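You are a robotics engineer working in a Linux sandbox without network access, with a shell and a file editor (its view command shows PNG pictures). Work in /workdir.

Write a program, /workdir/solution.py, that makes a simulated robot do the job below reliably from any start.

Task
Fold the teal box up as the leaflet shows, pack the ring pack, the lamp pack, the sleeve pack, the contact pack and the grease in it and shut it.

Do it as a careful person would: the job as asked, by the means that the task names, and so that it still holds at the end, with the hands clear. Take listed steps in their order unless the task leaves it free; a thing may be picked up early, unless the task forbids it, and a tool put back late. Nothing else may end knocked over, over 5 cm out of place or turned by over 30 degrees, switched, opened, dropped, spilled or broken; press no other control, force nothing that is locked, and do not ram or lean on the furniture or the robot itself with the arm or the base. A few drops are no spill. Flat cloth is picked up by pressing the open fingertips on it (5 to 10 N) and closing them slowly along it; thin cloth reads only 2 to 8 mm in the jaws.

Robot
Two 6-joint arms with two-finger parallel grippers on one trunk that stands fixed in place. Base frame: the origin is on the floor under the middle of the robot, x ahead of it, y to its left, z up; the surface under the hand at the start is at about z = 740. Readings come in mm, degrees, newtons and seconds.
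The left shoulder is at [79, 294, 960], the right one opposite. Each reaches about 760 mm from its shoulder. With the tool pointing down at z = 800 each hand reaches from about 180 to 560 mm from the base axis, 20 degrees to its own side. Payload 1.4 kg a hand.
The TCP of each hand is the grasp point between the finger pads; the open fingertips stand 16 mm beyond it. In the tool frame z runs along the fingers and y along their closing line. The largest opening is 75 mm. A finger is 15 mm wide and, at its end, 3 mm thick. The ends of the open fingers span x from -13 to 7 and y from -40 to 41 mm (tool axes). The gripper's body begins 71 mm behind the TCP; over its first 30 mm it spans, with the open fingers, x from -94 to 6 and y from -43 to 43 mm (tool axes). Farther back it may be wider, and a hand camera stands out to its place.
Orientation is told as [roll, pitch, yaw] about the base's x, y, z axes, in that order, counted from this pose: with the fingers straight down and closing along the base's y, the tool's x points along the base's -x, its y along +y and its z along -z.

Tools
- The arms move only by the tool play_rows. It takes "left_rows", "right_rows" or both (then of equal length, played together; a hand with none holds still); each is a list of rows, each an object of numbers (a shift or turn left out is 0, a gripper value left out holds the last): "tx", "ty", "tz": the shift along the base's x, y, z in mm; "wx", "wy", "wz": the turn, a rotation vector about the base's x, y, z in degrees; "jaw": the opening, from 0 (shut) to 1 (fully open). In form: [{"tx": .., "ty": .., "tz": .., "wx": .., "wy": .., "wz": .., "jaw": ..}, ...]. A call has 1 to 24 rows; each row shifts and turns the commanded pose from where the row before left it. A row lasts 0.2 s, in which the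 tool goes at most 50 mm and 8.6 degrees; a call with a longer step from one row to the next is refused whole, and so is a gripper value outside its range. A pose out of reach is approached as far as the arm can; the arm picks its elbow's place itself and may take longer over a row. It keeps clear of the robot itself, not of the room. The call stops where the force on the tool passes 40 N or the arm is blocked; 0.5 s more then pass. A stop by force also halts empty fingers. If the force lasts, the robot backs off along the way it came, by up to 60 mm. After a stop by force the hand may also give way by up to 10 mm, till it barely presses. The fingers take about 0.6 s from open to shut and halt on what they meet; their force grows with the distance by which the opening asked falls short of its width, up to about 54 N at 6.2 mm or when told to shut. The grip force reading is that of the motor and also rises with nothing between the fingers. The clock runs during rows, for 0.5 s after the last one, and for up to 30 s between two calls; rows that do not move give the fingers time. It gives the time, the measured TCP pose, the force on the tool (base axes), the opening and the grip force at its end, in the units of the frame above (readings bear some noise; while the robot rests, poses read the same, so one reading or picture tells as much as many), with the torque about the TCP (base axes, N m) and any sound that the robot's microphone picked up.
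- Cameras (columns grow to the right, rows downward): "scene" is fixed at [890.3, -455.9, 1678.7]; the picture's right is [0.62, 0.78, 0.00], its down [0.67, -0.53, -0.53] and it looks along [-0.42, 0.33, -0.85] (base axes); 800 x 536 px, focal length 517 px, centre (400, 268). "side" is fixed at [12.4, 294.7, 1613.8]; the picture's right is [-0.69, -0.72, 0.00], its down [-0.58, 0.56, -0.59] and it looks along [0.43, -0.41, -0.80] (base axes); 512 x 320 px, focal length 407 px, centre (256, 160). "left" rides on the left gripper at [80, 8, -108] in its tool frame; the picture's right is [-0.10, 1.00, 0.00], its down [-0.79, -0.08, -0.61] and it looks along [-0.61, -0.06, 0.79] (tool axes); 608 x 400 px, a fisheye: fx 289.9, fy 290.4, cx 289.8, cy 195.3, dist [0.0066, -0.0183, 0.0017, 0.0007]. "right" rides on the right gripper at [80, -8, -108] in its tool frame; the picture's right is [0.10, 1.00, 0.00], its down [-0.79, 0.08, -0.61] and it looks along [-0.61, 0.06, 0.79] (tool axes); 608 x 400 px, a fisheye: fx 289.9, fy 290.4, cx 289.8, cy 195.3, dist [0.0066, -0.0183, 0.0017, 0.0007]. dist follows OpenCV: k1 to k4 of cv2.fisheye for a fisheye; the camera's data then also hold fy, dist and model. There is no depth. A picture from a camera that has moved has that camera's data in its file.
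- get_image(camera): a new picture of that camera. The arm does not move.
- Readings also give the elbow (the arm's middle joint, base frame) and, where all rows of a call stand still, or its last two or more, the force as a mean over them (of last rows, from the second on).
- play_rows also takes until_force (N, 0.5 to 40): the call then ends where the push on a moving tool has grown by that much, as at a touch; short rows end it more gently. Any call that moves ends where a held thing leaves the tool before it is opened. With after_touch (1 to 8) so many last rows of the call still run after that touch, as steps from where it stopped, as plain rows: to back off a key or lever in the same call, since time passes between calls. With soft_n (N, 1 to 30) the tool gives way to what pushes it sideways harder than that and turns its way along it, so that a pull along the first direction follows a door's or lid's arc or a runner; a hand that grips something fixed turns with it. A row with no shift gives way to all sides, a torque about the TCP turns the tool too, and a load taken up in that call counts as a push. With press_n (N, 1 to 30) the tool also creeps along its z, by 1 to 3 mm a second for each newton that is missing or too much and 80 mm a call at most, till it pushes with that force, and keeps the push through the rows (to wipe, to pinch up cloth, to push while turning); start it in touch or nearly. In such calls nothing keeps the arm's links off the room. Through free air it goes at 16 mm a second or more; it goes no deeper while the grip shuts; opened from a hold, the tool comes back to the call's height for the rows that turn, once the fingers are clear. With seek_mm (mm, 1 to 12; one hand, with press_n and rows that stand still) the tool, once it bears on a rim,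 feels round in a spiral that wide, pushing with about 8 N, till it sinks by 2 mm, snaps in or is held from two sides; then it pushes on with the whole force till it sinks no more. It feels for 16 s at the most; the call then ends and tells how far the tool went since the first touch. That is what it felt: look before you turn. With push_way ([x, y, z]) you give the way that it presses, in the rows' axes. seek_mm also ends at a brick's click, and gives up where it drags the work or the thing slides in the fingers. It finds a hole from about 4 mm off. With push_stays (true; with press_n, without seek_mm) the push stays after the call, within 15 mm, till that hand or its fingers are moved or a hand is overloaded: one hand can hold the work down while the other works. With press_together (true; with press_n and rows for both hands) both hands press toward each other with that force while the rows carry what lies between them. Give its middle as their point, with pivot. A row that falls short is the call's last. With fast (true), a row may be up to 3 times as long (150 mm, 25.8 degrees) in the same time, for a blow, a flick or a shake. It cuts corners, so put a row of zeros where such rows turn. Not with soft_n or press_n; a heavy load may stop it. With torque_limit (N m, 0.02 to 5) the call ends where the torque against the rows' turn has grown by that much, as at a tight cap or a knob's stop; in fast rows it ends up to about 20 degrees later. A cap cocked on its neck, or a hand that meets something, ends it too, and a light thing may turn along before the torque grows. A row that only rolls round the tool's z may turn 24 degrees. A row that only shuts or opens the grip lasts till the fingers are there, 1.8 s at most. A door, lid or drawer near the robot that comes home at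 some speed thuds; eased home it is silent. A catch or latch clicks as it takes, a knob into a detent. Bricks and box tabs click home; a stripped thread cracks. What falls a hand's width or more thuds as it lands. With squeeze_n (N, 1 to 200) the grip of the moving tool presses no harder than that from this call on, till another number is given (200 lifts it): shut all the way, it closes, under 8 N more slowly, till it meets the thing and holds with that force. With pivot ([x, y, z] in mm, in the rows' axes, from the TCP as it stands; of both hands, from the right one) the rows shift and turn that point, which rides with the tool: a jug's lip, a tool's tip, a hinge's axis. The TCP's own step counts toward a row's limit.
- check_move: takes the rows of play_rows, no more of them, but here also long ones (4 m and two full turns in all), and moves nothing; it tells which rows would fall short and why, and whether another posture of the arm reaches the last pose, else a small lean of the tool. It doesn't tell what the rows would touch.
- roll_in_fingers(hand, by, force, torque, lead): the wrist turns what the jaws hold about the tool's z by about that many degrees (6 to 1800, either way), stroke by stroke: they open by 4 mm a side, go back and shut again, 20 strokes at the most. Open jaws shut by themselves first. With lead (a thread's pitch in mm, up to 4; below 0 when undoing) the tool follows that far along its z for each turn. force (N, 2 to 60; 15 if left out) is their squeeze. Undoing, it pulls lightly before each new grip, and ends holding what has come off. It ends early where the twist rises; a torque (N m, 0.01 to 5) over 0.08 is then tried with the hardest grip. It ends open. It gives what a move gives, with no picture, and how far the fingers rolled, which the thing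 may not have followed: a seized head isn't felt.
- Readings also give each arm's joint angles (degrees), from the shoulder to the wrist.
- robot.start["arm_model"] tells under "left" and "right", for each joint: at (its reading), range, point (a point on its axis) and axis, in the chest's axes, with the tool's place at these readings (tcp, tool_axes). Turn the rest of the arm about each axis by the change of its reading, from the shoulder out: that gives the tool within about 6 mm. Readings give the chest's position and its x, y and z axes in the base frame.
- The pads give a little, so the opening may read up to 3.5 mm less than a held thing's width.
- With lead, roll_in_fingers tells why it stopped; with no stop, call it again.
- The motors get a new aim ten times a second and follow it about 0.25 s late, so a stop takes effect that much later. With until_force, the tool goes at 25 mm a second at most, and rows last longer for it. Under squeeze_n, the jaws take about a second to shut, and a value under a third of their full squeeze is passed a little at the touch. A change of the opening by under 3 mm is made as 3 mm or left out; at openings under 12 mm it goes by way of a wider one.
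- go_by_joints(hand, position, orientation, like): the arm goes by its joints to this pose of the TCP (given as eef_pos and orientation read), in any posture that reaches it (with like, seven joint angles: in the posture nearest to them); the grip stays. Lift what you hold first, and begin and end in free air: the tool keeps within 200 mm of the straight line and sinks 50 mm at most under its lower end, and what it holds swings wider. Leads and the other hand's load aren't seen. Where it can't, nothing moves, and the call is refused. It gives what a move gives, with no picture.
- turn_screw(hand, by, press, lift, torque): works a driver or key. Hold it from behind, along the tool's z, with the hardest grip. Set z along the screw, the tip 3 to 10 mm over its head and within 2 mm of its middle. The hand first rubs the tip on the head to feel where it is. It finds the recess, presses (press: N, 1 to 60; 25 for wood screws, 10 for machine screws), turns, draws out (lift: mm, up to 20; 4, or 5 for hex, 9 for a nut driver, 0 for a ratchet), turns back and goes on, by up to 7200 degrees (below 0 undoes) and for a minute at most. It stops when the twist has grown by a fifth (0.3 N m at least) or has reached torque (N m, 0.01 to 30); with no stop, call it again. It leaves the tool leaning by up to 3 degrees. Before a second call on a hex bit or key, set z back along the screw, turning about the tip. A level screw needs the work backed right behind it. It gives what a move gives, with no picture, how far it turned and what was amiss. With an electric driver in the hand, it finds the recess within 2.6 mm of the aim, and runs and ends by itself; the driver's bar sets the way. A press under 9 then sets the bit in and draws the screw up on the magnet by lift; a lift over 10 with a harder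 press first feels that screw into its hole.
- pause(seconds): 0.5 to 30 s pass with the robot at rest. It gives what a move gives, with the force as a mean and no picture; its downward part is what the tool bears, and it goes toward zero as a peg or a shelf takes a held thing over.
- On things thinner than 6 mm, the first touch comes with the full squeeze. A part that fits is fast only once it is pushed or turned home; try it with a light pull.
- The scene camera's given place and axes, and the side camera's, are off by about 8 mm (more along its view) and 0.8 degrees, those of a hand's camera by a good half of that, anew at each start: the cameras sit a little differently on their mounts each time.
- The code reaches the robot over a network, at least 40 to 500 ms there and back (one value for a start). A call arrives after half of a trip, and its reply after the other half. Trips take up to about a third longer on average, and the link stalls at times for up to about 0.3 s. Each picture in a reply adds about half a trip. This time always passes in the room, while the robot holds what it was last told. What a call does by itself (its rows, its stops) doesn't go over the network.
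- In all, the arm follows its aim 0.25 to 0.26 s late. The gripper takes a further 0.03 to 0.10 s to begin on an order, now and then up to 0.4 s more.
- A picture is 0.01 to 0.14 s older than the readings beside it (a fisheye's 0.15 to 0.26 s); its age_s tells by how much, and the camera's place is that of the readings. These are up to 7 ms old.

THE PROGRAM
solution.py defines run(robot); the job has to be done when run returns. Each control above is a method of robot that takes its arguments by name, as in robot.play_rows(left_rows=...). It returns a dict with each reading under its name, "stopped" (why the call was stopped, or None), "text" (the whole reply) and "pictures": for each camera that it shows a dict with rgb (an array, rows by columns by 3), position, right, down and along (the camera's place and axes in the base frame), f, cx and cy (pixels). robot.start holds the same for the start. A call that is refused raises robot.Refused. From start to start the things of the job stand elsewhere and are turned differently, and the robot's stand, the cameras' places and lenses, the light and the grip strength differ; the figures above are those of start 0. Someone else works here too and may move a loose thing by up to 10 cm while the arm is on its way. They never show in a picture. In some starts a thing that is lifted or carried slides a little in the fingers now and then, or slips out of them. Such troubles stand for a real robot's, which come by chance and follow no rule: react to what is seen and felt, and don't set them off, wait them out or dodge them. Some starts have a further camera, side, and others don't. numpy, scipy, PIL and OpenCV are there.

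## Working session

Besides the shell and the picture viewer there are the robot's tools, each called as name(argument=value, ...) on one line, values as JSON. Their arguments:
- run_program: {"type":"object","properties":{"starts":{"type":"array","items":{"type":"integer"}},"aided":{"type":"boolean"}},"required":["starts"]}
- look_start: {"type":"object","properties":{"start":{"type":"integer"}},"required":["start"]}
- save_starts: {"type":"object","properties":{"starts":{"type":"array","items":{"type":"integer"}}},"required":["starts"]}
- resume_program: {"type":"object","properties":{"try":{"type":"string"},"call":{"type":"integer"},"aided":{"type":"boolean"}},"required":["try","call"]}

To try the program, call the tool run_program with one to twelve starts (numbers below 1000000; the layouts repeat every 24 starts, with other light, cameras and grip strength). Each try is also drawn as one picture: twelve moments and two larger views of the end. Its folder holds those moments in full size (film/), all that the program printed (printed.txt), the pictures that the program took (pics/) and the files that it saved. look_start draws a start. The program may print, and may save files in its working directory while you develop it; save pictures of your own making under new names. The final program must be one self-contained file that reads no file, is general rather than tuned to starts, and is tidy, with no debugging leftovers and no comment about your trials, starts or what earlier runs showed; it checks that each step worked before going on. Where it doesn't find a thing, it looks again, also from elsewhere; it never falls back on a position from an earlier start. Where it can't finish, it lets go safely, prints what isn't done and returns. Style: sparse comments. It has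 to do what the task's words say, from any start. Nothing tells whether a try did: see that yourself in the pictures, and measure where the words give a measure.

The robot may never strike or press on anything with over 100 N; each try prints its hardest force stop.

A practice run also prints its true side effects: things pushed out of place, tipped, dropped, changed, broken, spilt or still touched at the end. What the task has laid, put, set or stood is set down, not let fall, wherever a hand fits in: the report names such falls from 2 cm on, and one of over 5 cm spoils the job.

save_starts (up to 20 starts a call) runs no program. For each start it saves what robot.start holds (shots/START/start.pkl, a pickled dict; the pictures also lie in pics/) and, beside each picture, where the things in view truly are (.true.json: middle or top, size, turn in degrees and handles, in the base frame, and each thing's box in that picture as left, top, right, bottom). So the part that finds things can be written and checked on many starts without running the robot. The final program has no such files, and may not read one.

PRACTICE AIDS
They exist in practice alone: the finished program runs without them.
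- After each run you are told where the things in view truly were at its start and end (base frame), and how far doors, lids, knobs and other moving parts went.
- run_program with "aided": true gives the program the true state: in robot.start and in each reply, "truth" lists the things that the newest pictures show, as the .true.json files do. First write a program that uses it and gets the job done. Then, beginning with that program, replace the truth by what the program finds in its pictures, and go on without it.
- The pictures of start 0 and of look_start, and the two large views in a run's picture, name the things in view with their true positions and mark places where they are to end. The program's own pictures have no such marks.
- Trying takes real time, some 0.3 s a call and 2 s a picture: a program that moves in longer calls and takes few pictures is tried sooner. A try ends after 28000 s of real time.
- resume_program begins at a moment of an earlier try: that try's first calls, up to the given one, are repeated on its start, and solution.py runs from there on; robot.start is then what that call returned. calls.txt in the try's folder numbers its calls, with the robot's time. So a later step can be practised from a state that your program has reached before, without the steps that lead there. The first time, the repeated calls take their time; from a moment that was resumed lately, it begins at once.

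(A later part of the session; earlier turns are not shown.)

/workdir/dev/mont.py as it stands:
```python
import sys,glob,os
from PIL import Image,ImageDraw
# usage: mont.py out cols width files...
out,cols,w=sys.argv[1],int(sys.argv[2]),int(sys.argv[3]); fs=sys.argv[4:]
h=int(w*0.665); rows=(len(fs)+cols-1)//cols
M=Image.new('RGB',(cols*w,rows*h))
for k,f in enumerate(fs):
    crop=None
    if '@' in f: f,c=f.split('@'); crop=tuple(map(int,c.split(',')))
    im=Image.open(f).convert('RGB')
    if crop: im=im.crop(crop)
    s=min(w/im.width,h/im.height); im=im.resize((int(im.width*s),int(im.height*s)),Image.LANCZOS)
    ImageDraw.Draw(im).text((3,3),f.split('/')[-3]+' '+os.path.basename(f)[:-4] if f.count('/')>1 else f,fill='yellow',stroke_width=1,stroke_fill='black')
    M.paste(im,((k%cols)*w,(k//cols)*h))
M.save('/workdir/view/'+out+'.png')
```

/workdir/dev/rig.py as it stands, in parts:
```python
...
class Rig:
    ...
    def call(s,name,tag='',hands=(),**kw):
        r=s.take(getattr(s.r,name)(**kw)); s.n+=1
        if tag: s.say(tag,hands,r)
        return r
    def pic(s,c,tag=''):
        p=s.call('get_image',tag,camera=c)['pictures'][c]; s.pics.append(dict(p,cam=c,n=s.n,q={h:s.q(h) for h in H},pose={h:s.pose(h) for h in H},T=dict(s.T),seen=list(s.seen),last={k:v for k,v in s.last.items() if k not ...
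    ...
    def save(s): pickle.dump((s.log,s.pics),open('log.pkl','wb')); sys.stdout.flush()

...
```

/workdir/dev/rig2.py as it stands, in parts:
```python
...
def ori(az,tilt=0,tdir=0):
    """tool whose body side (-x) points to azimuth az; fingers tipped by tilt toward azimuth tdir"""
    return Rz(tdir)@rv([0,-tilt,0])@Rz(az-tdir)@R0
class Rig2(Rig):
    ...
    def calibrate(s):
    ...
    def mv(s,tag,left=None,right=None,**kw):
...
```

View /workdir/start0/pics/000_scene.png

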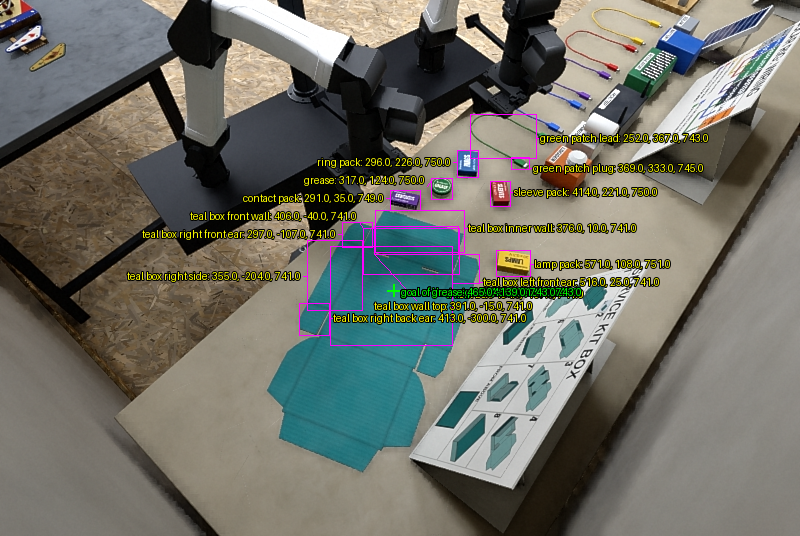

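```bash
cd /workdir; ls runs/007_start*/pics/*.png; cat runs/007_start*/out.txt; python dev/mont.py a 3 600 $(ls runs/007_start80/pics/*left.png | tail -3) $(ls runs/007_start8/pics/*left.png | tail -3) $(ls runs/007_start56/pics/*left.png | tail -3)
```

```text
runs/007_start56/pics/000_left.png
runs/007_start56/pics/000_right.png
runs/007_start56/pics/000_scene.png
runs/007_start56/pics/000_side.png
runs/007_start56/pics/006_left.png
runs/007_start56/pics/011_left.png
runs/007_start56/pics/015_left.png
runs/007_start8/pics/000_left.png
runs/007_start8/pics/000_right.png
runs/007_start8/pics/000_scene.png
runs/007_start8/pics/000_side.png
runs/007_start8/pics/006_left.png
runs/007_start8/pics/011_left.png
runs/007_start8/pics/015_left.png
runs/007_start80/pics/000_left.png
runs/007_start80/pics/000_right.png
runs/007_start80/pics/000_scene.png
runs/007_start80/pics/000_side.png
runs/007_start80/pics/005_left.png
runs/007_start80/pics/007_left.png
runs/007_start80/pics/014_left.png
#2 hold t=4   r[ -1.4 230.    2.9] d[-1.5 -0.1 19.9] F[ 7  4 14] o0 | [0 0 2] 0 t0 
#3 over t=7   l[161.  -30.9  83.1] d[-0.5 -0.9  2.5] F[0 0 4] o30 | [0 0 2] 0 t0 
#4 down t=9   l[161.4 -30.2  10.2] d[-0.1 -0.2  6.6] F[ 6 -1 11] o30 | [0 0 2] 0 t0 
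#6 in t=11   l[154.8 -28.2  10.2] d[5.3 1.8 4.7] F[7 1 6] o30 | [0 0 2] 0 t0 
#7 in t=12 stopped in row 3 (left hand): the force on the tool passed its limit at 40 N (the readings are from after the stop); the commanded pose is now the measured one ['stops so far: 1, the hardest at 40 N'] l[145.  -29.   10.7] d[3.5 1.  5.2] F[1 0 0] o30 | [0 0 2] 0 t0 
#8 in t=13  ['stops so far: 1, the hardest at 40 N'] l[131.9 -31.3   9.7] d[-2.6 -1.3  4.1] F[4 0 5] o30 | [-9  0  2] -2 t0 
#10 rise t=15  ['stops so far: 1, the hardest at 40 N'] l[133.1 -31.6  11.4] d[-0.4 -1.6 -1.2] F[ 0  1 -2] o30 | [-9  0  2] -2 t0 
#11 rise t=16  ['stops so far: 1, the hardest at 40 N'] l[132.5 -31.5  18.4] d[-1.  -1.4 -1.2] F[ 0  2 -5] o30 | [-9  0  2] -2 t0 
#12 rise t=17  ['stops so far: 1, the hardest at 40 N'] l[132.4 -30.6  26.9] d[-1.1 -0.5 -1.7] F[ 1  1 -2] o30 | [-9  0  2] -2 t0 
#2 hold t=4   r[ -0.8 227.7   0.1] d[-0.9 -2.4 17.1] F[ 5  2 10] o0 | [0 0 2] 0 t0 
#3 over t=7   l[174.1 -30.4  71.5] d[ 2.  -0.4  1.5] F[ 7 -2  0] o0 | [0 0 2] 0 t0 
#4 down t=10   l[171.8 -29.8  -1.7] d[-0.4  0.3  5.3] F[ 1 -1  4] o0 | [0 0 2] 0 t0 
#6 in t=11   l[170.4 -30.8  -1.5] d[10.3 -0.7  3.5] F[4 0 2] o0 | [0 0 2] 0 t0 
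#7 in t=13   l[165.7 -30.2  -1.5] d[13.6 -0.2  3.5] F[3 1 2] o0 | [0 0 2] 0 t0 
#8 in t=14   l[163.4 -30.5  -1.7] d[18.3 -0.5  3.3] F[4 0 2] o0 | [0 0 2] 0 t0 
#10 rise t=15   l[154.8 -31.    1.1] d[10.7 -1.  -0.9] F[1 0 0] o0 | [0 0 1] 0 t0 
#11 rise t=16   l[150.2 -29.5   5.3] d[ 6.1  0.5 -3.7] F[ 0  0 -1] o0 | [0 0 2] 0 t0 
#12 rise t=17   l[146.  -28.5  14.6] d[ 1.9  1.6 -3.4] F[-5  2 -2] o0 | [0 0 2] 0 t0 
#2 over t=6   l[133.5 -31.8  62.8] d[ 2.4 -1.8  2.9] F[ 8 -3  1] o72 | [0 0 1] 0 t0 
#3 down t=8   l[128.7 -29.6  -1.7] d[-2.4  0.4 11.6] F[1 0 8] o72 | [0 0 1] 0 t0 
#5 close t=10   l[124.2 -29.8  -1.3] d[ 1.1  0.2 11.7] F[4 0 6] o57 | [-1  1  1] 0 t0 
#7 roll5 t=12   l[124.3 -29.5   1.5] d[ 2.1  0.5 11.1] F[ 8 -1  6] o53 | [-3  1  1] 0 t0 
#8 roll12 t=13   l[124.4 -29.9   5.2] d[ 3.1  0.2 11.6] F[6 0 3] o53 | [-3  1  1] 0 t0 
#9 roll22 t=15   l[115.  -27.9   6.5] d[-1.1  1.3 10.1] F[-8  3  3] o53 | [-3  1  1] 0 t0 
!! reach left [115.7 -30.    2.5] 71 [ 32.4  93.7   2.   92.6  80.8 -79.6]
#10 roll35 t=17   l[ 57.5 -16.8 -16.4] d[24.3 -6.5  9. ] F[4 0 8] o50 | [-35  11   1] -3 t0 
!! reach left [124.5 -30.    8.6] 140 [ 32.6  80.1  27.   92.7  80.7 -79.4]
!! reach left [124.5 -30.    8.6] 140 [ 32.6  80.1  27.   92.7  80.7 -79.4]
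!! reach left [124.5 -30.    8.6] 140 [ 32.6  80.1  27.   92.7  80.7 -79.4]
!! reach left [124.5 -30.    8.6] 140 [ 32.6  80.1  27.   92.7  80.7 -79.4]
#12 open t=19  ['left hand out of reach, approached as far as the arm can: row 2 (row 2: joint 4 at its end (1 is at the shoulder); short by 7.0 mm and 2.0 degrees)'] l[ 42.7 -12.5  16.7] d[-19.7   2.5  24.4] F[-2  0  6] o72 | [-32  10   1] -2 t0 
#13 pause t=22   | [-31  10   1] -2 t0 
```

View /workdir/view/a.png

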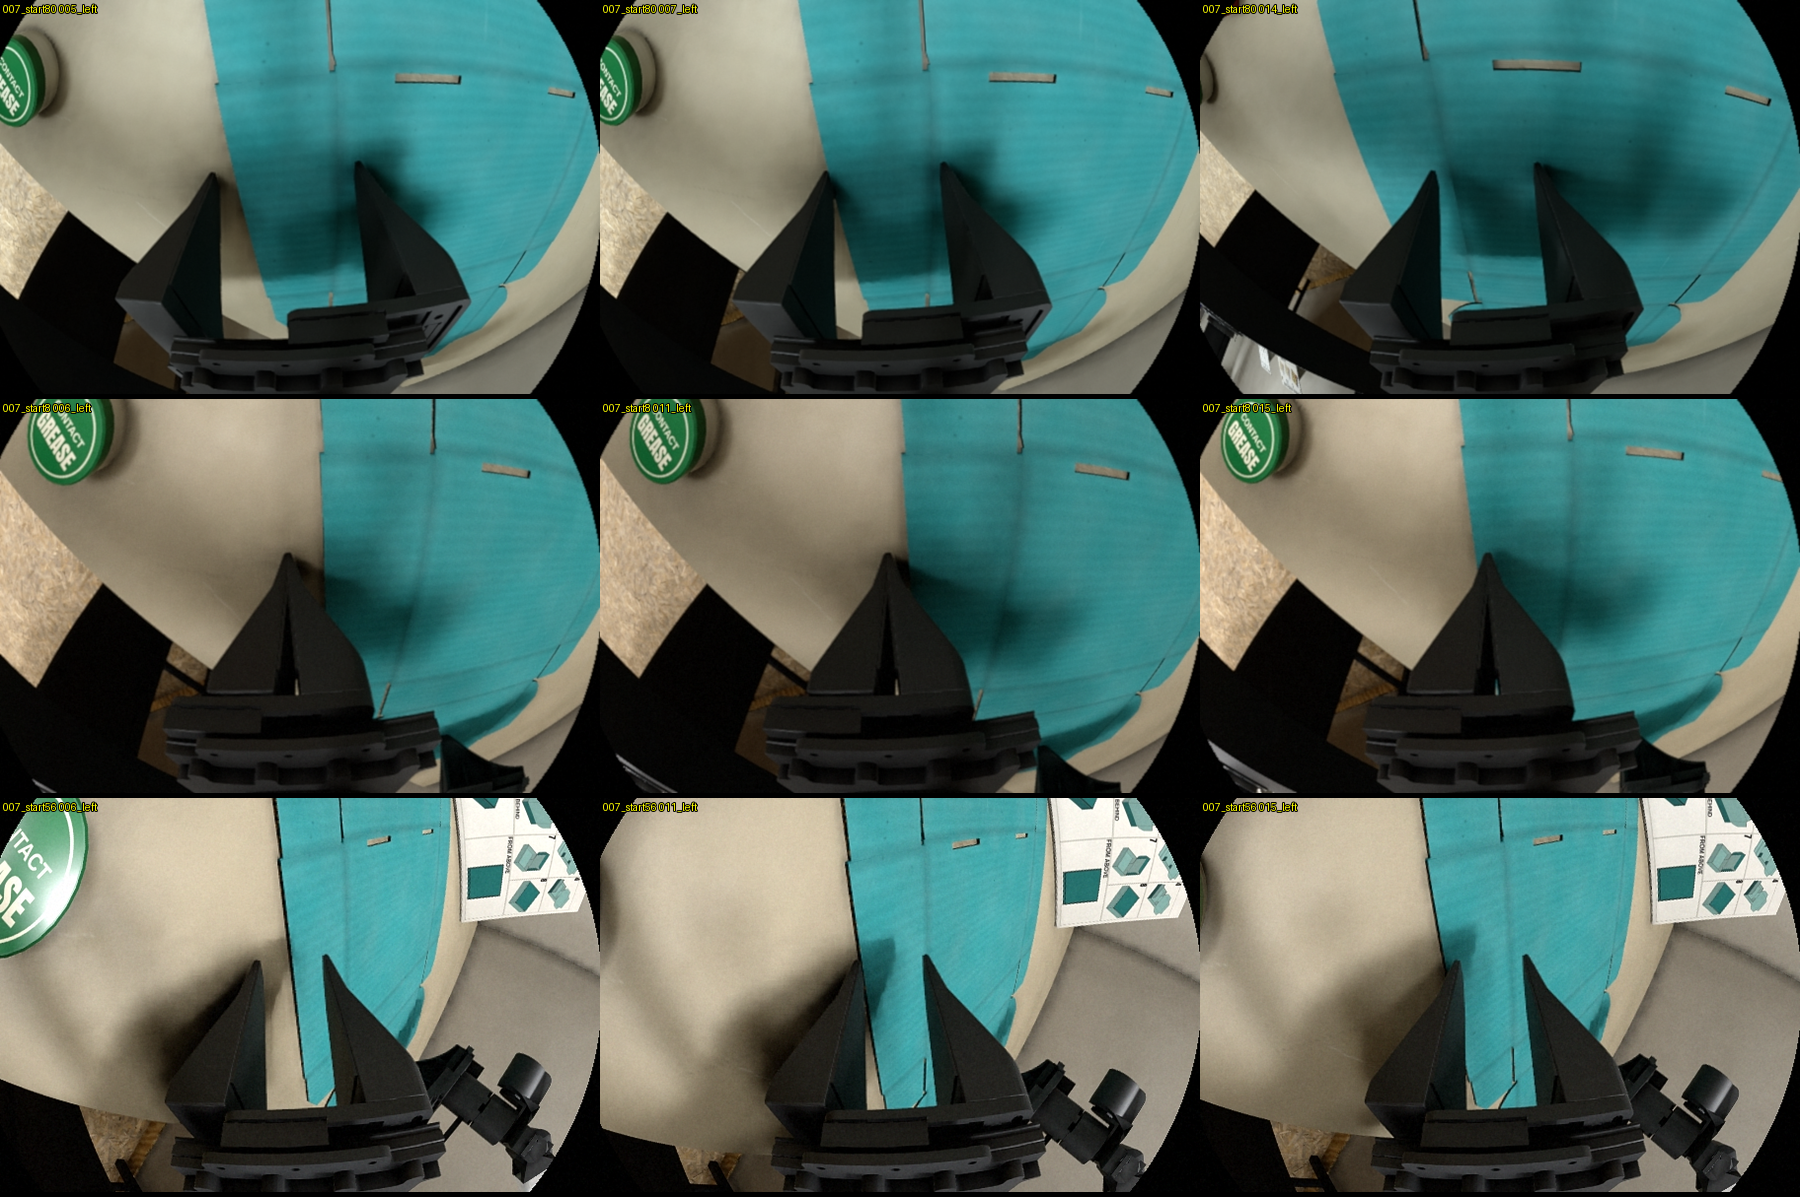

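```bash
cd /workdir; cat > solution.py <<'E'
import sys; sys.path.insert(0,'/workdir/dev')
from rig2 import *
def U(az): return np.array([np.cos(np.radians(az)),np.sin(np.radians(az)),0])
Z=np.array([0,0,1.])
def hold(g,h,p,R):
    g.mv('',**{h:[((*p,60),R,0)]}); g.mv('hold',**{h:[((*p,10),),((*p,-20),)]},mm=15)
def lift(g,h,name,P,az,L,body,tilt=20):
    u=U(az); P=np.array([*P,1.5]); R=ori(body,tilt,az+180)
    def arc(a,r,t=0): a=np.radians(a); return P+u*(r*np.cos(a)+t*np.sin(a))+Z*(r*np.sin(a)-t*np.cos(a))
    M=lambda tag,*Q,**k: g.mv(tag,**{h:[(p,R,0) for p in Q]},**k)
    M('over',P+u*(L+8)+Z*60); M('down',P+u*(L+8)+Z*8,P+u*(L+8)-Z*7,mm=15)
    M('in',P+u*(L-18)-Z*5,mm=5); g.pic(h)
    for a in (8,16,25,40,60): M(f'arc{a}',arc(a,L-16),mm=3)
    g.pic(h)
    M('off',arc(50,L+25),mm=10); g.call('pause','pause',seconds=2)
    now=g.T[name]['now']
    if now<6: return
    for a in (90,120,150):
        now=g.T[name]['now']
        if now<50: M('under',P+u*(L+15)+Z*3,P+u*(L*np.cos(np.radians(now)))+Z*3,mm=15); b0=now
        else: M('under',arc(now-35,L+10),arc(now-30,L-12),mm=15); b0=now-30
        M(f'fold{a}',*[arc(b,L-12,4) for b in np.arange(a,b0+5,-10)[::-1]],mm=10); g.pic(h)
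        M('back',*[arc(b,L-12,4) for b in np.arange(a,max(a-90,20),-10)],mm=10)
        g.call('pause','pause',seconds=2)
def single(g):
    g.mv('',left=[((0,-100,150),ori(130),0)])
    def P(yin,z,a,w): 
        R=ori(180,a,90); u=np.array([0,np.cos(np.radians(a)),np.sin(np.radians(a))]); return (np.array([0,yin,z])+u*w/2,R,w)
    g.mv('over',right=[P(292,60,0,72)]); g.mv('down',right=[P(292,10,-1,72),P(292,-17,-1,72)],mm=15); g.pic('right')
    g.mv('close',right=[P(292,-17,-1,w) for w in (68,64,60,56,54,54)],squeeze_n=8); g.pic('right')
    for a in (5,12,22,35): g.mv(f'roll{a}',right=[P(292,-17,a,53-a/8)],deg=3); print(g.last['right_finger_force'])
    g.pic('right'); g.mv('open',right=[P(292,-17,35,72)]*4); g.call('pause','pause',seconds=2)
def run(robot):
    g=Rig2(robot)
    try:
        g.calibrate()
        if g.no==80: return single(g)
        if g.no==8:
            g.mv('',left=[((190,-40,120),ori(90),0)])
            hold(g,'right',(-70,20),ori(225,32,225)); lift(g,'left','teal box right side',(101.5,-10),0,53.5,90)
        if g.no==56:
            g.mv('',right=[((0,380,120),ori(180),0)])
            hold(g,'left',(0,165),ori(150,28,150)); lift(g,'right','teal box lid flap',(0,303),90,47,180)
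    finally: g.save()
E
```

```text
(no output)
```

run_program(starts=[8,56,80], aided=true)

```text
start 8: the program ran to its end; ended at 26 s after 15 calls; force stops 0; side effects: kitbox is still touched; picture: runs/008_start8/film.png
truly, at the start (base frame, mm): teal box middle [505.0, 21.0, 741.0], turned 161.0 degrees; ring pack middle [612.0, 309.0, 750.0], turned -54.0 degrees; teal box inside top [505.0, 19.0, 743.0], turned 161.0 degrees; lamp pack middle [536.0, 373.0, 751.0], turned -38.0 degrees; sleeve pack middle [393.0, 244.0, 750.0], turned -137.0 degrees; contact pack middle [462.0, 310.0, 749.0], turned 155.0 degrees; grease middle [301.0, 219.0, 750.0], turned -89.0 degrees; teal box right back ear middle [347.0, -43.0, 741.0], turned to 0.0 degrees (shut 90.0, open 0.0); teal box right side middle [384.0, 63.0, 741.0], turned to 0.0 degrees (shut 90.0, open 0.0); teal box right lid wing middle [320.0, -152.0, 741.0], turned to 0.0 degrees (shut 90.0, open 0.0); teal box right front ear middle [422.0, 169.0, 741.0], turned to -0.0 degrees (shut 90.0, open 0.0); teal box back wall middle [468.0, -86.0, 741.0], turned to -0.0 degrees (shut 90.0, open 0.0); green patch lead middle [287.0, 473.0, 743.0]; green patch plug middle [405.0, 439.0, 745.0], turned -78.0 degrees; teal box lid middle [432.0, -188.0, 741.0], turned to 0.0 degrees (shut 90.0, open 0.0); teal box front wall middle [543.0, 128.0, 741.0], turned to -0.0 degrees (shut 90.0, open 0.0)
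truly, at the end (base frame, mm): teal box middle [506.0, 21.0, 741.0], turned 161.0 degrees; ring pack middle [612.0, 309.0, 750.0], turned -54.0 degrees; teal box inside top [506.0, 19.0, 743.0], turned 161.0 degrees; lamp pack middle [536.0, 373.0, 751.0], turned -38.0 degrees; sleeve pack middle [393.0, 244.0, 750.0], turned -137.0 degrees; contact pack middle [462.0, 310.0, 749.0], turned 155.0 degrees; grease middle [301.0, 219.0, 750.0], turned -89.0 degrees; teal box back wall middle [469.0, -86.0, 741.0], turned to 0.0 degrees (shut 90.0, open 0.0); teal box right side middle [385.0, 63.0, 742.0], turned to 0.0 degrees (shut 90.0, open 0.0); teal box left back ear middle [590.0, -128.0, 742.0], turned to 0.0 degrees (shut 90.0, open 0.0); teal box right front ear middle [423.0, 170.0, 742.0], turned to -0.0 degrees (shut 90.0, open 0.0); teal box left side middle [627.0, -22.0, 742.0], turned to 0.0 degrees (shut 90.0, open 0.0); teal box right back ear middle [348.0, -43.0, 742.0], turned to 0.0 degrees (shut 90.0, open 0.0); teal box lid middle [433.0, -188.0, 741.0], turned to -0.0 degrees (shut 90.0, open 0.0); teal box left lid wing middle [542.0, -230.0, 742.0], turned to 0.0 degrees (shut 90.0, open 0.0); teal box front wall middle [544.0, 128.0, 742.0], turned to -0.0 degrees (shut 90.0, open 0.0)
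truly, parts that move: teal box right back ear turns from 90 (shut) to 0 (open) degrees: 0 at the start, 0 to 0 on the way, 0 at the end; teal box right side turns from 90 (shut) to 0 (open) degrees: 0 at the start, 0 to 0 on the way, 0 at the end; teal box right lid wing turns from 90 (shut) to 0 (open) degrees: 0 at the start, 0 to 0 on the way, 0 at the end; teal box right front ear turns from 90 (shut) to 0 (open) degrees: -0 at the start, -0 to -0 on the way, -0 at the end; teal box back wall turns from 90 (shut) to 0 (open) degrees: -0 at the start, -0 to -0 on the way, 0 at the end; teal box lid turns from 90 (shut) to 0 (open) degrees: 0 at the start, 0 to 0 on the way, -0 at the end; teal box front wall turns from 90 (shut) to 0 (open) degrees: -0 at the start, -0 to -0 on the way, -0 at the end; teal box wall top turns from 90 (shut) to 0 (open) degrees: -0 at the start, -0 to -0 on the way, -0 at the end

start 56: the program ran to its end; ended at 23 s after 15 calls; force stops 0; side effects: kitbox lid is still touched; picture: runs/008_start56/film.png
truly, at the start (base frame, mm): teal box middle [505.0, 21.0, 741.0], turned 161.0 degrees; ring pack middle [612.0, 309.0, 750.0], turned -54.0 degrees; teal box inside top [505.0, 19.0, 743.0], turned 161.0 degrees; lamp pack middle [536.0, 373.0, 751.0], turned -38.0 degrees; sleeve pack middle [393.0, 244.0, 750.0], turned -137.0 degrees; contact pack middle [462.0, 310.0, 749.0], turned 155.0 degrees; grease middle [301.0, 219.0, 750.0], turned -89.0 degrees; teal box right back ear middle [347.0, -43.0, 741.0], turned to 0.0 degrees (shut 90.0, open 0.0); teal box right side middle [384.0, 63.0, 741.0], turned to 0.0 degrees (shut 90.0, open 0.0); teal box right lid wing middle [320.0, -152.0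, 741.0], turned to 0.0 degrees (shut 90.0, open 0.0); teal box right front ear middle [422.0, 169.0, 741.0], turned to -0.0 degrees (shut 90.0, open 0.0); green patch lead middle [287.0, 473.0, 743.0]; green patch plug middle [405.0, 439.0, 745.0], turned -78.0 degrees; teal box back wall middle [468.0, -86.0, 741.0], turned to -0.0 degrees (shut 90.0, open 0.0); teal box lid middle [432.0, -188.0, 741.0], turned to 0.0 degrees (shut 90.0, open 0.0); teal box front wall middle [543.0, 128.0, 741.0], turned to -0.0 degrees (shut 90.0, open 0.0)
truly, at the end (base frame, mm): teal box middle [507.0, 19.0, 742.0], turned 161.0 degrees; ring pack middle [612.0, 309.0, 750.0], turned -54.0 degrees; teal box inside top [506.0, 17.0, 743.0], turned 161.0 degrees; lamp pack middle [536.0, 373.0, 751.0], turned -38.0 degrees; sleeve pack middle [393.0, 244.0, 750.0], turned -137.0 degrees; contact pack middle [462.0, 310.0, 749.0], turned 155.0 degrees; grease middle [301.0, 219.0, 750.0], turned -89.0 degrees; teal box back wall middle [470.0, -88.0, 741.0], turned to -0.0 degrees (shut 90.0, open 0.0); teal box lid middle [435.0, -190.0, 741.0], turned to 0.0 degrees (shut 90.0, open 0.0); teal box lid flap middle [401.0, -288.0, 741.0], turned to -0.0 degrees (shut 90.0, open 0.0); teal box right lid wing middle [322.0, -155.0, 742.0], turned to 0.0 degrees (shut 90.0, open 0.0); teal box right back ear middle [349.0, -45.0, 742.0], turned to -0.0 degrees (shut 90.0, open 0.0); teal box left lid wing middle [545.0, -232.0, 742.0], turned to 0.0 degrees (shut 90.0, open 0.0); teal box left back ear middle [591.0, -129.0, 742.0], turned to -0.0 degrees (shut 90.0, open 0.0); teal box right side middle [386.0, 61.0, 742.0], turned to 0.0 degrees (shut 90.0, open 0.0); teal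 box left side middle [628.0, -23.0, 742.0], turned to 0.0 degrees (shut 90.0, open 0.0)
truly, parts that move: teal box right back ear turns from 90 (shut) to 0 (open) degrees: 0 at the start, 0 to 0 on the way, -0 at the end; teal box right side turns from 90 (shut) to 0 (open) degrees: 0 at the start, 0 to 0 on the way, 0 at the end; teal box right lid wing turns from 90 (shut) to 0 (open) degrees: 0 at the start, 0 to 0 on the way, 0 at the end; teal box right front ear turns from 90 (shut) to 0 (open) degrees: -0 at the start, -0 to -0 on the way, -0 at the end; teal box back wall turns from 90 (shut) to 0 (open) degrees: -0 at the start, -0 to -0 on the way, -0 at the end; teal box lid turns from 90 (shut) to 0 (open) degrees: 0 at the start, 0 to 0 on the way, 0 at the end; teal box front wall turns from 90 (shut) to 0 (open) degrees: -0 at the start, -0 to -0 on the way, -0 at the end; teal box lid flap turns from 90 (shut) to 0 (open) degrees: 0 at the start, 0 to 0.1 on the way, -0 at the end

start 80: the program ran to its end; ended at 21 s after 13 calls; force stops 0; side effects: kitbox lid is still touched; picture: runs/008_start80/film.png
truly, at the start (base frame, mm): teal box middle [505.0, 21.0, 741.0], turned 161.0 degrees; ring pack middle [612.0, 309.0, 750.0], turned -54.0 degrees; teal box inside top [505.0, 19.0, 743.0], turned 161.0 degrees; lamp pack middle [536.0, 373.0, 751.0], turned -38.0 degrees; sleeve pack middle [393.0, 244.0, 750.0], turned -137.0 degrees; contact pack middle [462.0, 310.0, 749.0], turned 155.0 degrees; grease middle [301.0, 219.0, 750.0], turned -89.0 degrees; teal box right back ear middle [347.0, -43.0, 741.0], turned to 0.0 degrees (shut 90.0, open 0.0); teal box right side middle [384.0, 63.0, 741.0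], turned to 0.0 degrees (shut 90.0, open 0.0); teal box right lid wing middle [320.0, -152.0, 741.0], turned to 0.0 degrees (shut 90.0, open 0.0); teal box back wall middle [468.0, -86.0, 741.0], turned to -0.0 degrees (shut 90.0, open 0.0); teal box right front ear middle [422.0, 169.0, 741.0], turned to -0.0 degrees (shut 90.0, open 0.0); teal box lid middle [432.0, -188.0, 741.0], turned to 0.0 degrees (shut 90.0, open 0.0); green patch lead middle [287.0, 473.0, 743.0]; green patch plug middle [405.0, 439.0, 745.0], turned -78.0 degrees; teal box front wall middle [543.0, 128.0, 741.0], turned to -0.0 degrees (shut 90.0, open 0.0)
truly, at the end (base frame, mm): teal box middle [506.0, 21.0, 742.0], turned 161.0 degrees; ring pack middle [612.0, 309.0, 750.0], turned -54.0 degrees; teal box inside top [505.0, 19.0, 743.0], turned 161.0 degrees; lamp pack middle [536.0, 373.0, 751.0], turned -38.0 degrees; sleeve pack middle [393.0, 244.0, 750.0], turned -137.0 degrees; contact pack middle [462.0, 310.0, 749.0], turned 155.0 degrees; grease middle [301.0, 219.0, 750.0], turned -89.0 degrees; teal box lid flap middle [399.0, -286.0, 741.0], turned to 0.0 degrees (shut 90.0, open 0.0); teal box lid middle [433.0, -188.0, 741.0], turned to -0.0 degrees (shut 90.0, open 0.0); teal box front wall middle [543.0, 128.0, 742.0], turned to -0.0 degrees (shut 90.0, open 0.0); teal box wall top middle [553.0, 156.0, 742.0], turned to -0.0 degrees (shut 90.0, open 0.0); teal box left lid wing middle [543.0, -230.0, 742.0], turned to 0.0 degrees (shut 90.0, open 0.0); teal box right lid wing middle [320.0, -153.0, 741.0], turned to 0.0 degrees (shut 90.0, open 0.0); teal box inner wall middle [563.0, 184.0, 742.0], turned to -0.0 degrees (shut 90.0, open 0.0); teal box right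 front ear middle [422.0, 169.0, 742.0], turned to 0.0 degrees (shut 90.0, open 0.0); teal box left front ear middle [664.0, 85.0, 742.0], turned to 0.0 degrees (shut 90.0, open 0.0)
truly, parts that move: teal box right back ear turns from 90 (shut) to 0 (open) degrees: 0 at the start, 0 to 0 on the way, 0 at the end; teal box right side turns from 90 (shut) to 0 (open) degrees: 0 at the start, 0 to 0 on the way, 0 at the end; teal box right lid wing turns from 90 (shut) to 0 (open) degrees: 0 at the start, 0 to 0 on the way, 0 at the end; teal box back wall turns from 90 (shut) to 0 (open) degrees: -0 at the start, -0 to -0 on the way, -0 at the end; teal box right front ear turns from 90 (shut) to 0 (open) degrees: -0 at the start, -0 to -0 on the way, 0 at the end; teal box lid turns from 90 (shut) to 0 (open) degrees: 0 at the start, 0 to 0 on the way, -0 at the end; teal box front wall turns from 90 (shut) to 0 (open) degrees: -0 at the start, -0 to -0 on the way, -0 at the end; teal box wall top turns from 90 (shut) to 0 (open) degrees: -0 at the start, -0 to -0 on the way, -0 at the end
```

```bash
cd /workdir; tail -n 50 runs/008_start*/out.txt | cut -c1-260
```

```text
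==> runs/008_start56/out.txt <==
#3 hold t=7   l[ -4.8 166.4  -1.3] d[-5.   1.5 18.8] F[ 5 -3  4] o0 | [-2  2  1] 0 t0 
#4 over t=8   r[ -2.  359.2  62.2] d[-2.1  1.2  0.7] F[-4 -1  0] o0 | [-2  2  1] 0 t0 
#5 down t=10   r[ -2.9 358.5   0.3] d[-3.   0.5  5.8] F[0 0 5] o0 | [-2  2  2] 0 t0 
#6 in t=12   r[ -2.7 348.3   0.5] d[-2.8 16.3  4. ] F[0 6 5] o0 | [-3  1  2] 0 t0 
#8 arc8 t=13   r[ -2.5 348.6   1.7] d[-2.6 14.9 -4.1] F[-1  3 -2] o0 | [-3  1  2] 0 t0 
#9 arc16 t=14   r[  0.  348.2   3. ] d[-0.1 15.4 -7.1] F[ 0  4 -1] o0 | [-3  1  2] 0 t0 
#10 arc25 t=16   r[  0.2 334.9  10.5] d[ 0.1  3.7 -4.1] F[-2  0  0] o0 | [-3  1  2] 0 t0 
#11 arc40 t=17   r[  1.2 329.1  17.2] d[ 1.1  2.3 -4.2] F[ 0  0 -1] o0 | [-3  1  2] 0 t0 
#12 arc60 t=18   r[  1.  320.2  25.5] d[ 0.9  1.7 -2.9] F[-3  0 -2] o0 | [-3  1  2] 0 t0 
#14 off t=20   r[  1.6 350.2  52.5] d[ 1.5  0.9 -4.1] F[-5 -1 -2] o0 | [-3  1  2] 0 t0 
#15 pause t=23   | [-3  1  2] 0 t0 

==> runs/008_start8/out.txt <==
!! reach right (-70, 20, 10) 56 [28.7 74.2 34.2 63.7 92.5 24.8]
!! reach right (-70, 20, -20) 57 [28.7 78.8 31.  62.9 92.5 24.7]
#3 hold t=8  ['the right forearm leant on something, up to 5 N', 'stops so far: 1'] r[-40.4  47.5  20.4] d[-10.4 -16.8  42.7] F[ 7  7 11] o0 | [0 0 1] 0 t0 
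#4 over t=11  ['stops so far: 1'] l[162.3 -11.9  63.1] d[-0.8 -1.9  1.7] F[ 4 -2  1] o0 | [0 0 1] 0 t0 
#5 down t=12  ['stops so far: 1'] l[161.6 -11.9  -0.5] d[-1.5 -1.8  5. ] F[2 0 8] o0 | [0 0 1] 0 t0 
#6 in t=14  ['stops so far: 1'] l[160.5 -11.7  -0.7] d[23.3 -1.7  2.9] F[ 5  3 10] o0 | [0 0 1] 0 t0 
#8 arc8 t=16  ['stops so far: 1'] l[154.  -12.1   1.2] d[15.3 -2.  -5.5] F[ 1  1 -2] o0 | [-1  0  1] 0 t0 
#9 arc16 t=17  ['stops so far: 1'] l[153.9 -13.7   1.4] d[ 16.3  -3.6 -10.4] F[ 2  0 -4] o0 | [-1  0  1] 0 t0 
#10 arc25 t=18  ['stops so far: 1'] l[140.9 -10.2  13. ] d[ 5.3 -0.1 -4.3] F[ 2 -2  2] o0 | [-1  0  1] 0 t0 
#11 arc40 t=20  ['stops so far: 1'] l[133.7 -10.   20.9] d[ 3.4  0.1 -4.6] F[ 0  0 -2] o0 | [-1  0  1] 0 t0 
#12 arc60 t=22  ['stops so far: 1'] l[120.3  -8.9  32.5] d[-0.   1.1 -1.5] F[-3  1 -2] o0 | [-1  0  1] 0 t0 
#14 off t=24  ['stops so far: 1'] l[150.3 -10.1  59.9] d[-1.8 -0.1 -1.7] F[-2  1  0] o0 | [-1  0  1] 0 t0 
#15 pause t=26  ['stops so far: 1'] | [-1  0  1] 0 t0 

==> runs/008_start80/out.txt <==
!! reach left (0, -100, 150) 41 [ 23.4  72.    9.4  92.4  88.4 -46.3]
#2 over t=5   r[  1.7 328.9  61. ] d[1.6 0.9 1. ] F[4 1 0] o72 | [0 0 1] 0 t0 
#3 down t=7   r[ -1.8 327.1   0.7] d[-1.9 -0.9 18.3] F[ 2  2 12] o72 | [0 0 2] 0 t0 
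#5 close t=9   r[ -1.4 320.3   0.1] d[-1.5  1.2 17.6] F[ 2  3 11] o54 | [0 1 2] 0 t0 
#7 roll5 t=11   r[ -1.5 320.1   3.6] d[-1.6  1.9 18.3] F[ 2  3 10] o54 | [0 1 2] 0 t0 lid flap=8
4.8
#8 roll12 t=12   r[ -2.2 319.1   7. ] d[-2.3  1.9 18.6] F[ 3  2 10] o50 | [-1  0  2] 0 t0 
0.1
#9 roll22 t=14   r[ -2.5 317.6  11.9] d[-2.6  2.3 19.4] F[1 2 8] o49 | [-1  0  2] 0 t0 
0.0
#10 roll35 t=16   r[ -2.3 314.8  18. ] d[-2.4  2.9 21.1] F[2 2 8] o49 | [-1  0  2] 0 t0 
0.0
#12 open t=18   r[ -3.7 324.4  24.9] d[-3.7  2.8 21.3] F[-2 -4  9] o71 | [-1  0  2] 0 t0 
#13 pause t=21   | [-1  0  2] 0 t0 
```

```bash
cd /workdir; cat > solution.py <<'E'
import sys; sys.path.insert(0,'/workdir/dev')
from rig2 import *
def U(az): return np.array([np.cos(np.radians(az)),np.sin(np.radians(az)),0])
Z=np.array([0,0,1.])
def hold(g,h,p,R):
    g.mv('',**{h:[((*p,60),R,0)]}); g.mv('hold',**{h:[((*p,10),),((*p,-22),)]},mm=15)
def lift(g,h,name,P,az,L,body,tilt=10,w=70):
    u=U(az); P=np.array([*P,0]); R=ori(body,tilt,az+180)
    low=R@[0,1,0]; low=low*np.sign(low@u)*w/2
    def arc(a,r,t=0): a=np.radians(a); return P+u*(r*np.cos(a)+t*np.sin(a))+Z*(r*np.sin(a)-t*np.cos(a))
    M=lambda tag,*Q,**k: g.mv(tag,**{h:[(p-low,R,w) for p in Q]},**k)
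    M('over',P+u*(L+6)+Z*60); M('down',P+u*(L+6)+Z*8,P+u*(L+6)-Z*7,mm=15)
    M('in',P+u*(L-24)-Z*4,mm=6); g.pic(h)
    for a in (25,50,75): M(f'arc{a}',*[arc(b,L-24)+Z*5 for b in (a-16,a-8,a)],mm=5)
    g.pic(h)
    M('off',arc(50,L+25),mm=10); g.call('pause','pause',seconds=2)
def single(g,h,pin,az,body,sq):
    def P(z,a,w,j=None): 
        R=ori(body,a,az); u=U(az)*np.cos(np.radians(a))+Z*np.sin(np.radians(a)); return (np.array([*pin,z])+u*w/2,R,j or w)
    M=lambda tag,Q,**k: (g.mv(tag,**{h:Q},**k),print(g.last[h+'_finger_force']))
    M('over',[P(60,0,72)]); M('down',[P(10,-1,72),P(-26,-1,72)],mm=15)
    M('close+roll',[P(-26,-1,w) for w in (68,64,60)]+[P(-26,-1,58,48)]*3+[P(-26,a,58,48) for a in (4,10,16,22)],squeeze_n=sq)
    M('roll',[P(-26,a,56,45) for a in (28,34,40,46)])
    M('open',[P(-26,46,56,72)]*4); g.call('pause','pause',seconds=2); g.pic(h)
def run(robot):
    g=Rig2(robot)
    try:
        g.calibrate()
        if g.no==80: return single(g,'right',(0,290),90,180,9)
        if g.no==8: return single(g,'left',(30,-135),270,180,9)
        if g.no==56:
            g.mv('',right=[((0,380,120),ori(180),0)])
            hold(g,'left',(0,130),ori(150,28,150)); lift(g,'right','teal box lid flap',(0,303),90,47,180)
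    finally: g.save()
E
```

```text
(no output)
```

run_program(starts=[8,56,80], aided=true)

```text
start 8: the program ran to its end; ended at 14 s after 7 calls; force stops 0; side effects: kitbox front is still touched; picture: runs/009_start8/film.png
truly, at the start (base frame, mm): teal box middle [505.0, 21.0, 741.0], turned 161.0 degrees; ring pack middle [612.0, 309.0, 750.0], turned -54.0 degrees; teal box inside top [505.0, 19.0, 743.0], turned 161.0 degrees; lamp pack middle [536.0, 373.0, 751.0], turned -38.0 degrees; sleeve pack middle [393.0, 244.0, 750.0], turned -137.0 degrees; contact pack middle [462.0, 310.0, 749.0], turned 155.0 degrees; grease middle [301.0, 219.0, 750.0], turned -89.0 degrees; teal box right back ear middle [347.0, -43.0, 741.0], turned to 0.0 degrees (shut 90.0, open 0.0); teal box right side middle [384.0, 63.0, 741.0], turned to 0.0 degrees (shut 90.0, open 0.0); teal box right lid wing middle [320.0, -152.0, 741.0], turned to 0.0 degrees (shut 90.0, open 0.0); teal box right front ear middle [422.0, 169.0, 741.0], turned to -0.0 degrees (shut 90.0, open 0.0); teal box back wall middle [468.0, -86.0, 741.0], turned to -0.0 degrees (shut 90.0, open 0.0); green patch lead middle [287.0, 473.0, 743.0]; green patch plug middle [405.0, 439.0, 745.0], turned -78.0 degrees; teal box lid middle [432.0, -188.0, 741.0], turned to 0.0 degrees (shut 90.0, open 0.0); teal box front wall middle [543.0, 128.0, 741.0], turned to -0.0 degrees (shut 90.0, open 0.0)
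truly, at the end (base frame, mm): teal box middle [505.0, 18.0, 742.0], turned 161.0 degrees; ring pack middle [612.0, 309.0, 750.0], turned -54.0 degrees; teal box inside top [505.0, 16.0, 743.0], turned 161.0 degrees; lamp pack middle [536.0, 373.0, 751.0], turned -38.0 degrees; sleeve pack middle [393.0, 244.0, 750.0], turned -137.0 degrees; contact pack middle [462.0, 310.0, 749.0], turned 155.0 degrees; grease middle [301.0, 219.0, 750.0], turned -89.0 degrees; teal box inner wall middle [563.0, 181.0, 742.0], turned to -0.0 degrees (shut 90.0, open 0.0); teal box wall top middle [553.0, 153.0, 742.0], turned to 0.2 degrees (shut 90.0, open 0.0); teal box front wall middle [543.0, 125.0, 741.0], turned to -0.0 degrees (shut 90.0, open 0.0); teal box right front ear middle [422.0, 167.0, 742.0], turned to 0.0 degrees (shut 90.0, open 0.0); teal box right side middle [384.0, 60.0, 742.0], turned to 0.0 degrees (shut 90.0, open 0.0); teal box left front ear middle [664.0, 81.0, 742.0], turned to 0.0 degrees (shut 90.0, open 0.0); teal box right back ear middle [347.0, -46.0, 742.0], turned to 0.0 degrees (shut 90.0, open 0.0); teal box left side middle [626.0, -25.0, 742.0], turned to 0.0 degrees (shut 90.0, open 0.0); green patch plug middle [405.0, 439.0, 745.0], turned -78.0 degrees
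truly, parts that move: teal box right back ear turns from 90 (shut) to 0 (open) degrees: 0 at the start, 0 to 0 on the way, 0 at the end; teal box right side turns from 90 (shut) to 0 (open) degrees: 0 at the start, 0 to 0 on the way, 0 at the end; teal box right lid wing turns from 90 (shut) to 0 (open) degrees: 0 at the start, 0 to 0 on the way, 0 at the end; teal box right front ear turns from 90 (shut) to 0 (open) degrees: -0 at the start, -0 to -0 on the way, 0 at the end; teal box back wall turns from 90 (shut) to 0 (open) degrees: -0 at the start, -0 to -0 on the way, -0 at the end; teal box lid turns from 90 (shut) to 0 (open) degrees: 0 at the start, 0 to 0 on the way, 0 at the end; teal box front wall turns from 90 (shut) to 0 (open) degrees: -0 at the start, -0 to -0 on the way, -0 at the end; teal box inner wall turns from 90 (shut) to 0 (open) degrees: -0 at the start, -0 to -0 on the way, -0 at the end

start 56: the program ran to its end; ended at 21 s after 13 calls; force stops 0; side effects: kitbox back is still touched; picture: runs/009_start56/film.png
truly, at the start (base frame, mm): teal box middle [505.0, 21.0, 741.0], turned 161.0 degrees; ring pack middle [612.0, 309.0, 750.0], turned -54.0 degrees; teal box inside top [505.0, 19.0, 743.0], turned 161.0 degrees; lamp pack middle [536.0, 373.0, 751.0], turned -38.0 degrees; sleeve pack middle [393.0, 244.0, 750.0], turned -137.0 degrees; contact pack middle [462.0, 310.0, 749.0], turned 155.0 degrees; grease middle [301.0, 219.0, 750.0], turned -89.0 degrees; teal box right back ear middle [347.0, -43.0, 741.0], turned to 0.0 degrees (shut 90.0, open 0.0); teal box right side middle [384.0, 63.0, 741.0], turned to 0.0 degrees (shut 90.0, open 0.0); teal box right lid wing middle [320.0,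 -152.0, 741.0], turned to 0.0 degrees (shut 90.0, open 0.0); teal box right front ear middle [422.0, 169.0, 741.0], turned to -0.0 degrees (shut 90.0, open 0.0); green patch lead middle [287.0, 473.0, 743.0]; green patch plug middle [405.0, 439.0, 745.0], turned -78.0 degrees; teal box back wall middle [468.0, -86.0, 741.0], turned to -0.0 degrees (shut 90.0, open 0.0); teal box lid middle [432.0, -188.0, 741.0], turned to 0.0 degrees (shut 90.0, open 0.0); teal box front wall middle [543.0, 128.0, 741.0], turned to -0.0 degrees (shut 90.0, open 0.0)
truly, at the end (base frame, mm): teal box middle [517.0, 27.0, 741.0], turned 159.0 degrees; ring pack middle [612.0, 309.0, 750.0], turned -54.0 degrees; teal box inside top [516.0, 26.0, 743.0], turned 159.0 degrees; lamp pack middle [536.0, 373.0, 751.0], turned -38.0 degrees; sleeve pack middle [393.0, 244.0, 750.0], turned -137.0 degrees; contact pack middle [462.0, 310.0, 749.0], turned 155.0 degrees; grease middle [301.0, 219.0, 750.0], turned -89.0 degrees; teal box back wall middle [477.0, -79.0, 741.0], turned to -0.0 degrees (shut 90.0, open 0.0); teal box lid flap middle [402.0, -276.0, 742.0], turned to 1.0 degrees (shut 90.0, open 0.0); teal box lid middle [439.0, -180.0, 741.0], turned to 0.0 degrees (shut 90.0, open 0.0); teal box right back ear middle [357.0, -33.0, 742.0], turned to 0.0 degrees (shut 90.0, open 0.0); teal box left back ear middle [597.0, -123.0, 742.0], turned to 0.0 degrees (shut 90.0, open 0.0); teal box right lid wing middle [327.0, -141.0, 741.0], turned to 0.0 degrees (shut 90.0, open 0.0); teal box left lid wing middle [547.0, -224.0, 741.0], turned to 0.0 degrees (shut 90.0, open 0.0); teal box right side middle [397.0, 73.0, 742.0], turned to 0.0 degrees (shut 90.0, open 0.0); teal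 box left side middle [637.0, -18.0, 742.0], turned to 0.0 degrees (shut 90.0, open 0.0)
truly, parts that move: teal box right back ear turns from 90 (shut) to 0 (open) degrees: 0 at the start, 0 to 0 on the way, 0 at the end; teal box right side turns from 90 (shut) to 0 (open) degrees: 0 at the start, 0 to 0 on the way, 0 at the end; teal box right lid wing turns from 90 (shut) to 0 (open) degrees: 0 at the start, 0 to 0 on the way, 0 at the end; teal box right front ear turns from 90 (shut) to 0 (open) degrees: -0 at the start, -0 to -0 on the way, -0 at the end; teal box back wall turns from 90 (shut) to 0 (open) degrees: -0 at the start, -0 to -0 on the way, -0 at the end; teal box lid turns from 90 (shut) to 0 (open) degrees: 0 at the start, 0 to 6.2 on the way, 0 at the end; teal box front wall turns from 90 (shut) to 0 (open) degrees: -0 at the start, -0 to -0 on the way, -0 at the end; teal box lid flap turns from 90 (shut) to 0 (open) degrees: 0 at the start, 0 to 1 on the way, 1 at the end

start 80: the program ran to its end; ended at 15 s after 7 calls; force stops 0; side effects: kitbox lid is still touched; picture: runs/009_start80/film.png
truly, at the start (base frame, mm): teal box middle [505.0, 21.0, 741.0], turned 161.0 degrees; ring pack middle [612.0, 309.0, 750.0], turned -54.0 degrees; teal box inside top [505.0, 19.0, 743.0], turned 161.0 degrees; lamp pack middle [536.0, 373.0, 751.0], turned -38.0 degrees; sleeve pack middle [393.0, 244.0, 750.0], turned -137.0 degrees; contact pack middle [462.0, 310.0, 749.0], turned 155.0 degrees; grease middle [301.0, 219.0, 750.0], turned -89.0 degrees; teal box right back ear middle [347.0, -43.0, 741.0], turned to 0.0 degrees (shut 90.0, open 0.0); teal box right side middle [384.0, 63.0, 741.0],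 turned to 0.0 degrees (shut 90.0, open 0.0); teal box right lid wing middle [320.0, -152.0, 741.0], turned to 0.0 degrees (shut 90.0, open 0.0); teal box back wall middle [468.0, -86.0, 741.0], turned to -0.0 degrees (shut 90.0, open 0.0); teal box right front ear middle [422.0, 169.0, 741.0], turned to -0.0 degrees (shut 90.0, open 0.0); teal box lid middle [432.0, -188.0, 741.0], turned to 0.0 degrees (shut 90.0, open 0.0); green patch lead middle [287.0, 473.0, 743.0]; green patch plug middle [405.0, 439.0, 745.0], turned -78.0 degrees; teal box front wall middle [543.0, 128.0, 741.0], turned to -0.0 degrees (shut 90.0, open 0.0)
truly, at the end (base frame, mm): teal box middle [504.0, 17.0, 742.0], turned 161.0 degrees; ring pack middle [612.0, 309.0, 750.0], turned -54.0 degrees; teal box inside top [504.0, 16.0, 743.0], turned 161.0 degrees; lamp pack middle [536.0, 373.0, 751.0], turned -38.0 degrees; sleeve pack middle [393.0, 244.0, 750.0], turned -137.0 degrees; contact pack middle [462.0, 310.0, 749.0], turned 155.0 degrees; grease middle [301.0, 219.0, 750.0], turned -89.0 degrees; teal box lid flap middle [397.0, -289.0, 744.0], turned to 5.9 degrees (shut 90.0, open 0.0); teal box lid middle [431.0, -192.0, 741.0], turned to -0.0 degrees (shut 90.0, open 0.0); teal box left lid wing middle [541.0, -234.0, 741.0], turned to 0.0 degrees (shut 90.0, open 0.0); teal box right lid wing middle [319.0, -156.0, 742.0], turned to 0.0 degrees (shut 90.0, open 0.0); teal box back wall middle [467.0, -90.0, 742.0], turned to -0.0 degrees (shut 90.0, open 0.0); teal box left back ear middle [588.0, -131.0, 742.0], turned to 0.0 degrees (shut 90.0, open 0.0); teal box right back ear middle [346.0, -47.0, 742.0], turned to -0.0 degrees (shut 90.0, open 0.0); teal box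 right front ear middle [421.0, 166.0, 742.0], turned to 0.0 degrees (shut 90.0, open 0.0); green patch lead middle [287.0, 473.0, 743.0]
truly, parts that move: teal box right back ear turns from 90 (shut) to 0 (open) degrees: 0 at the start, 0 to 0 on the way, -0 at the end; teal box right side turns from 90 (shut) to 0 (open) degrees: 0 at the start, 0 to 0 on the way, 0 at the end; teal box right lid wing turns from 90 (shut) to 0 (open) degrees: 0 at the start, 0 to 0 on the way, 0 at the end; teal box back wall turns from 90 (shut) to 0 (open) degrees: -0 at the start, -0 to -0 on the way, -0 at the end; teal box right front ear turns from 90 (shut) to 0 (open) degrees: -0 at the start, -0 to -0 on the way, 0 at the end; teal box lid turns from 90 (shut) to 0 (open) degrees: 0 at the start, 0 to 0 on the way, -0 at the end; teal box front wall turns from 90 (shut) to 0 (open) degrees: -0 at the start, -0 to -0 on the way, -0 at the end; teal box lid flap turns from 90 (shut) to 0 (open) degrees: 0 at the start, 0 to 5.9 on the way, 5.9 at the end
```

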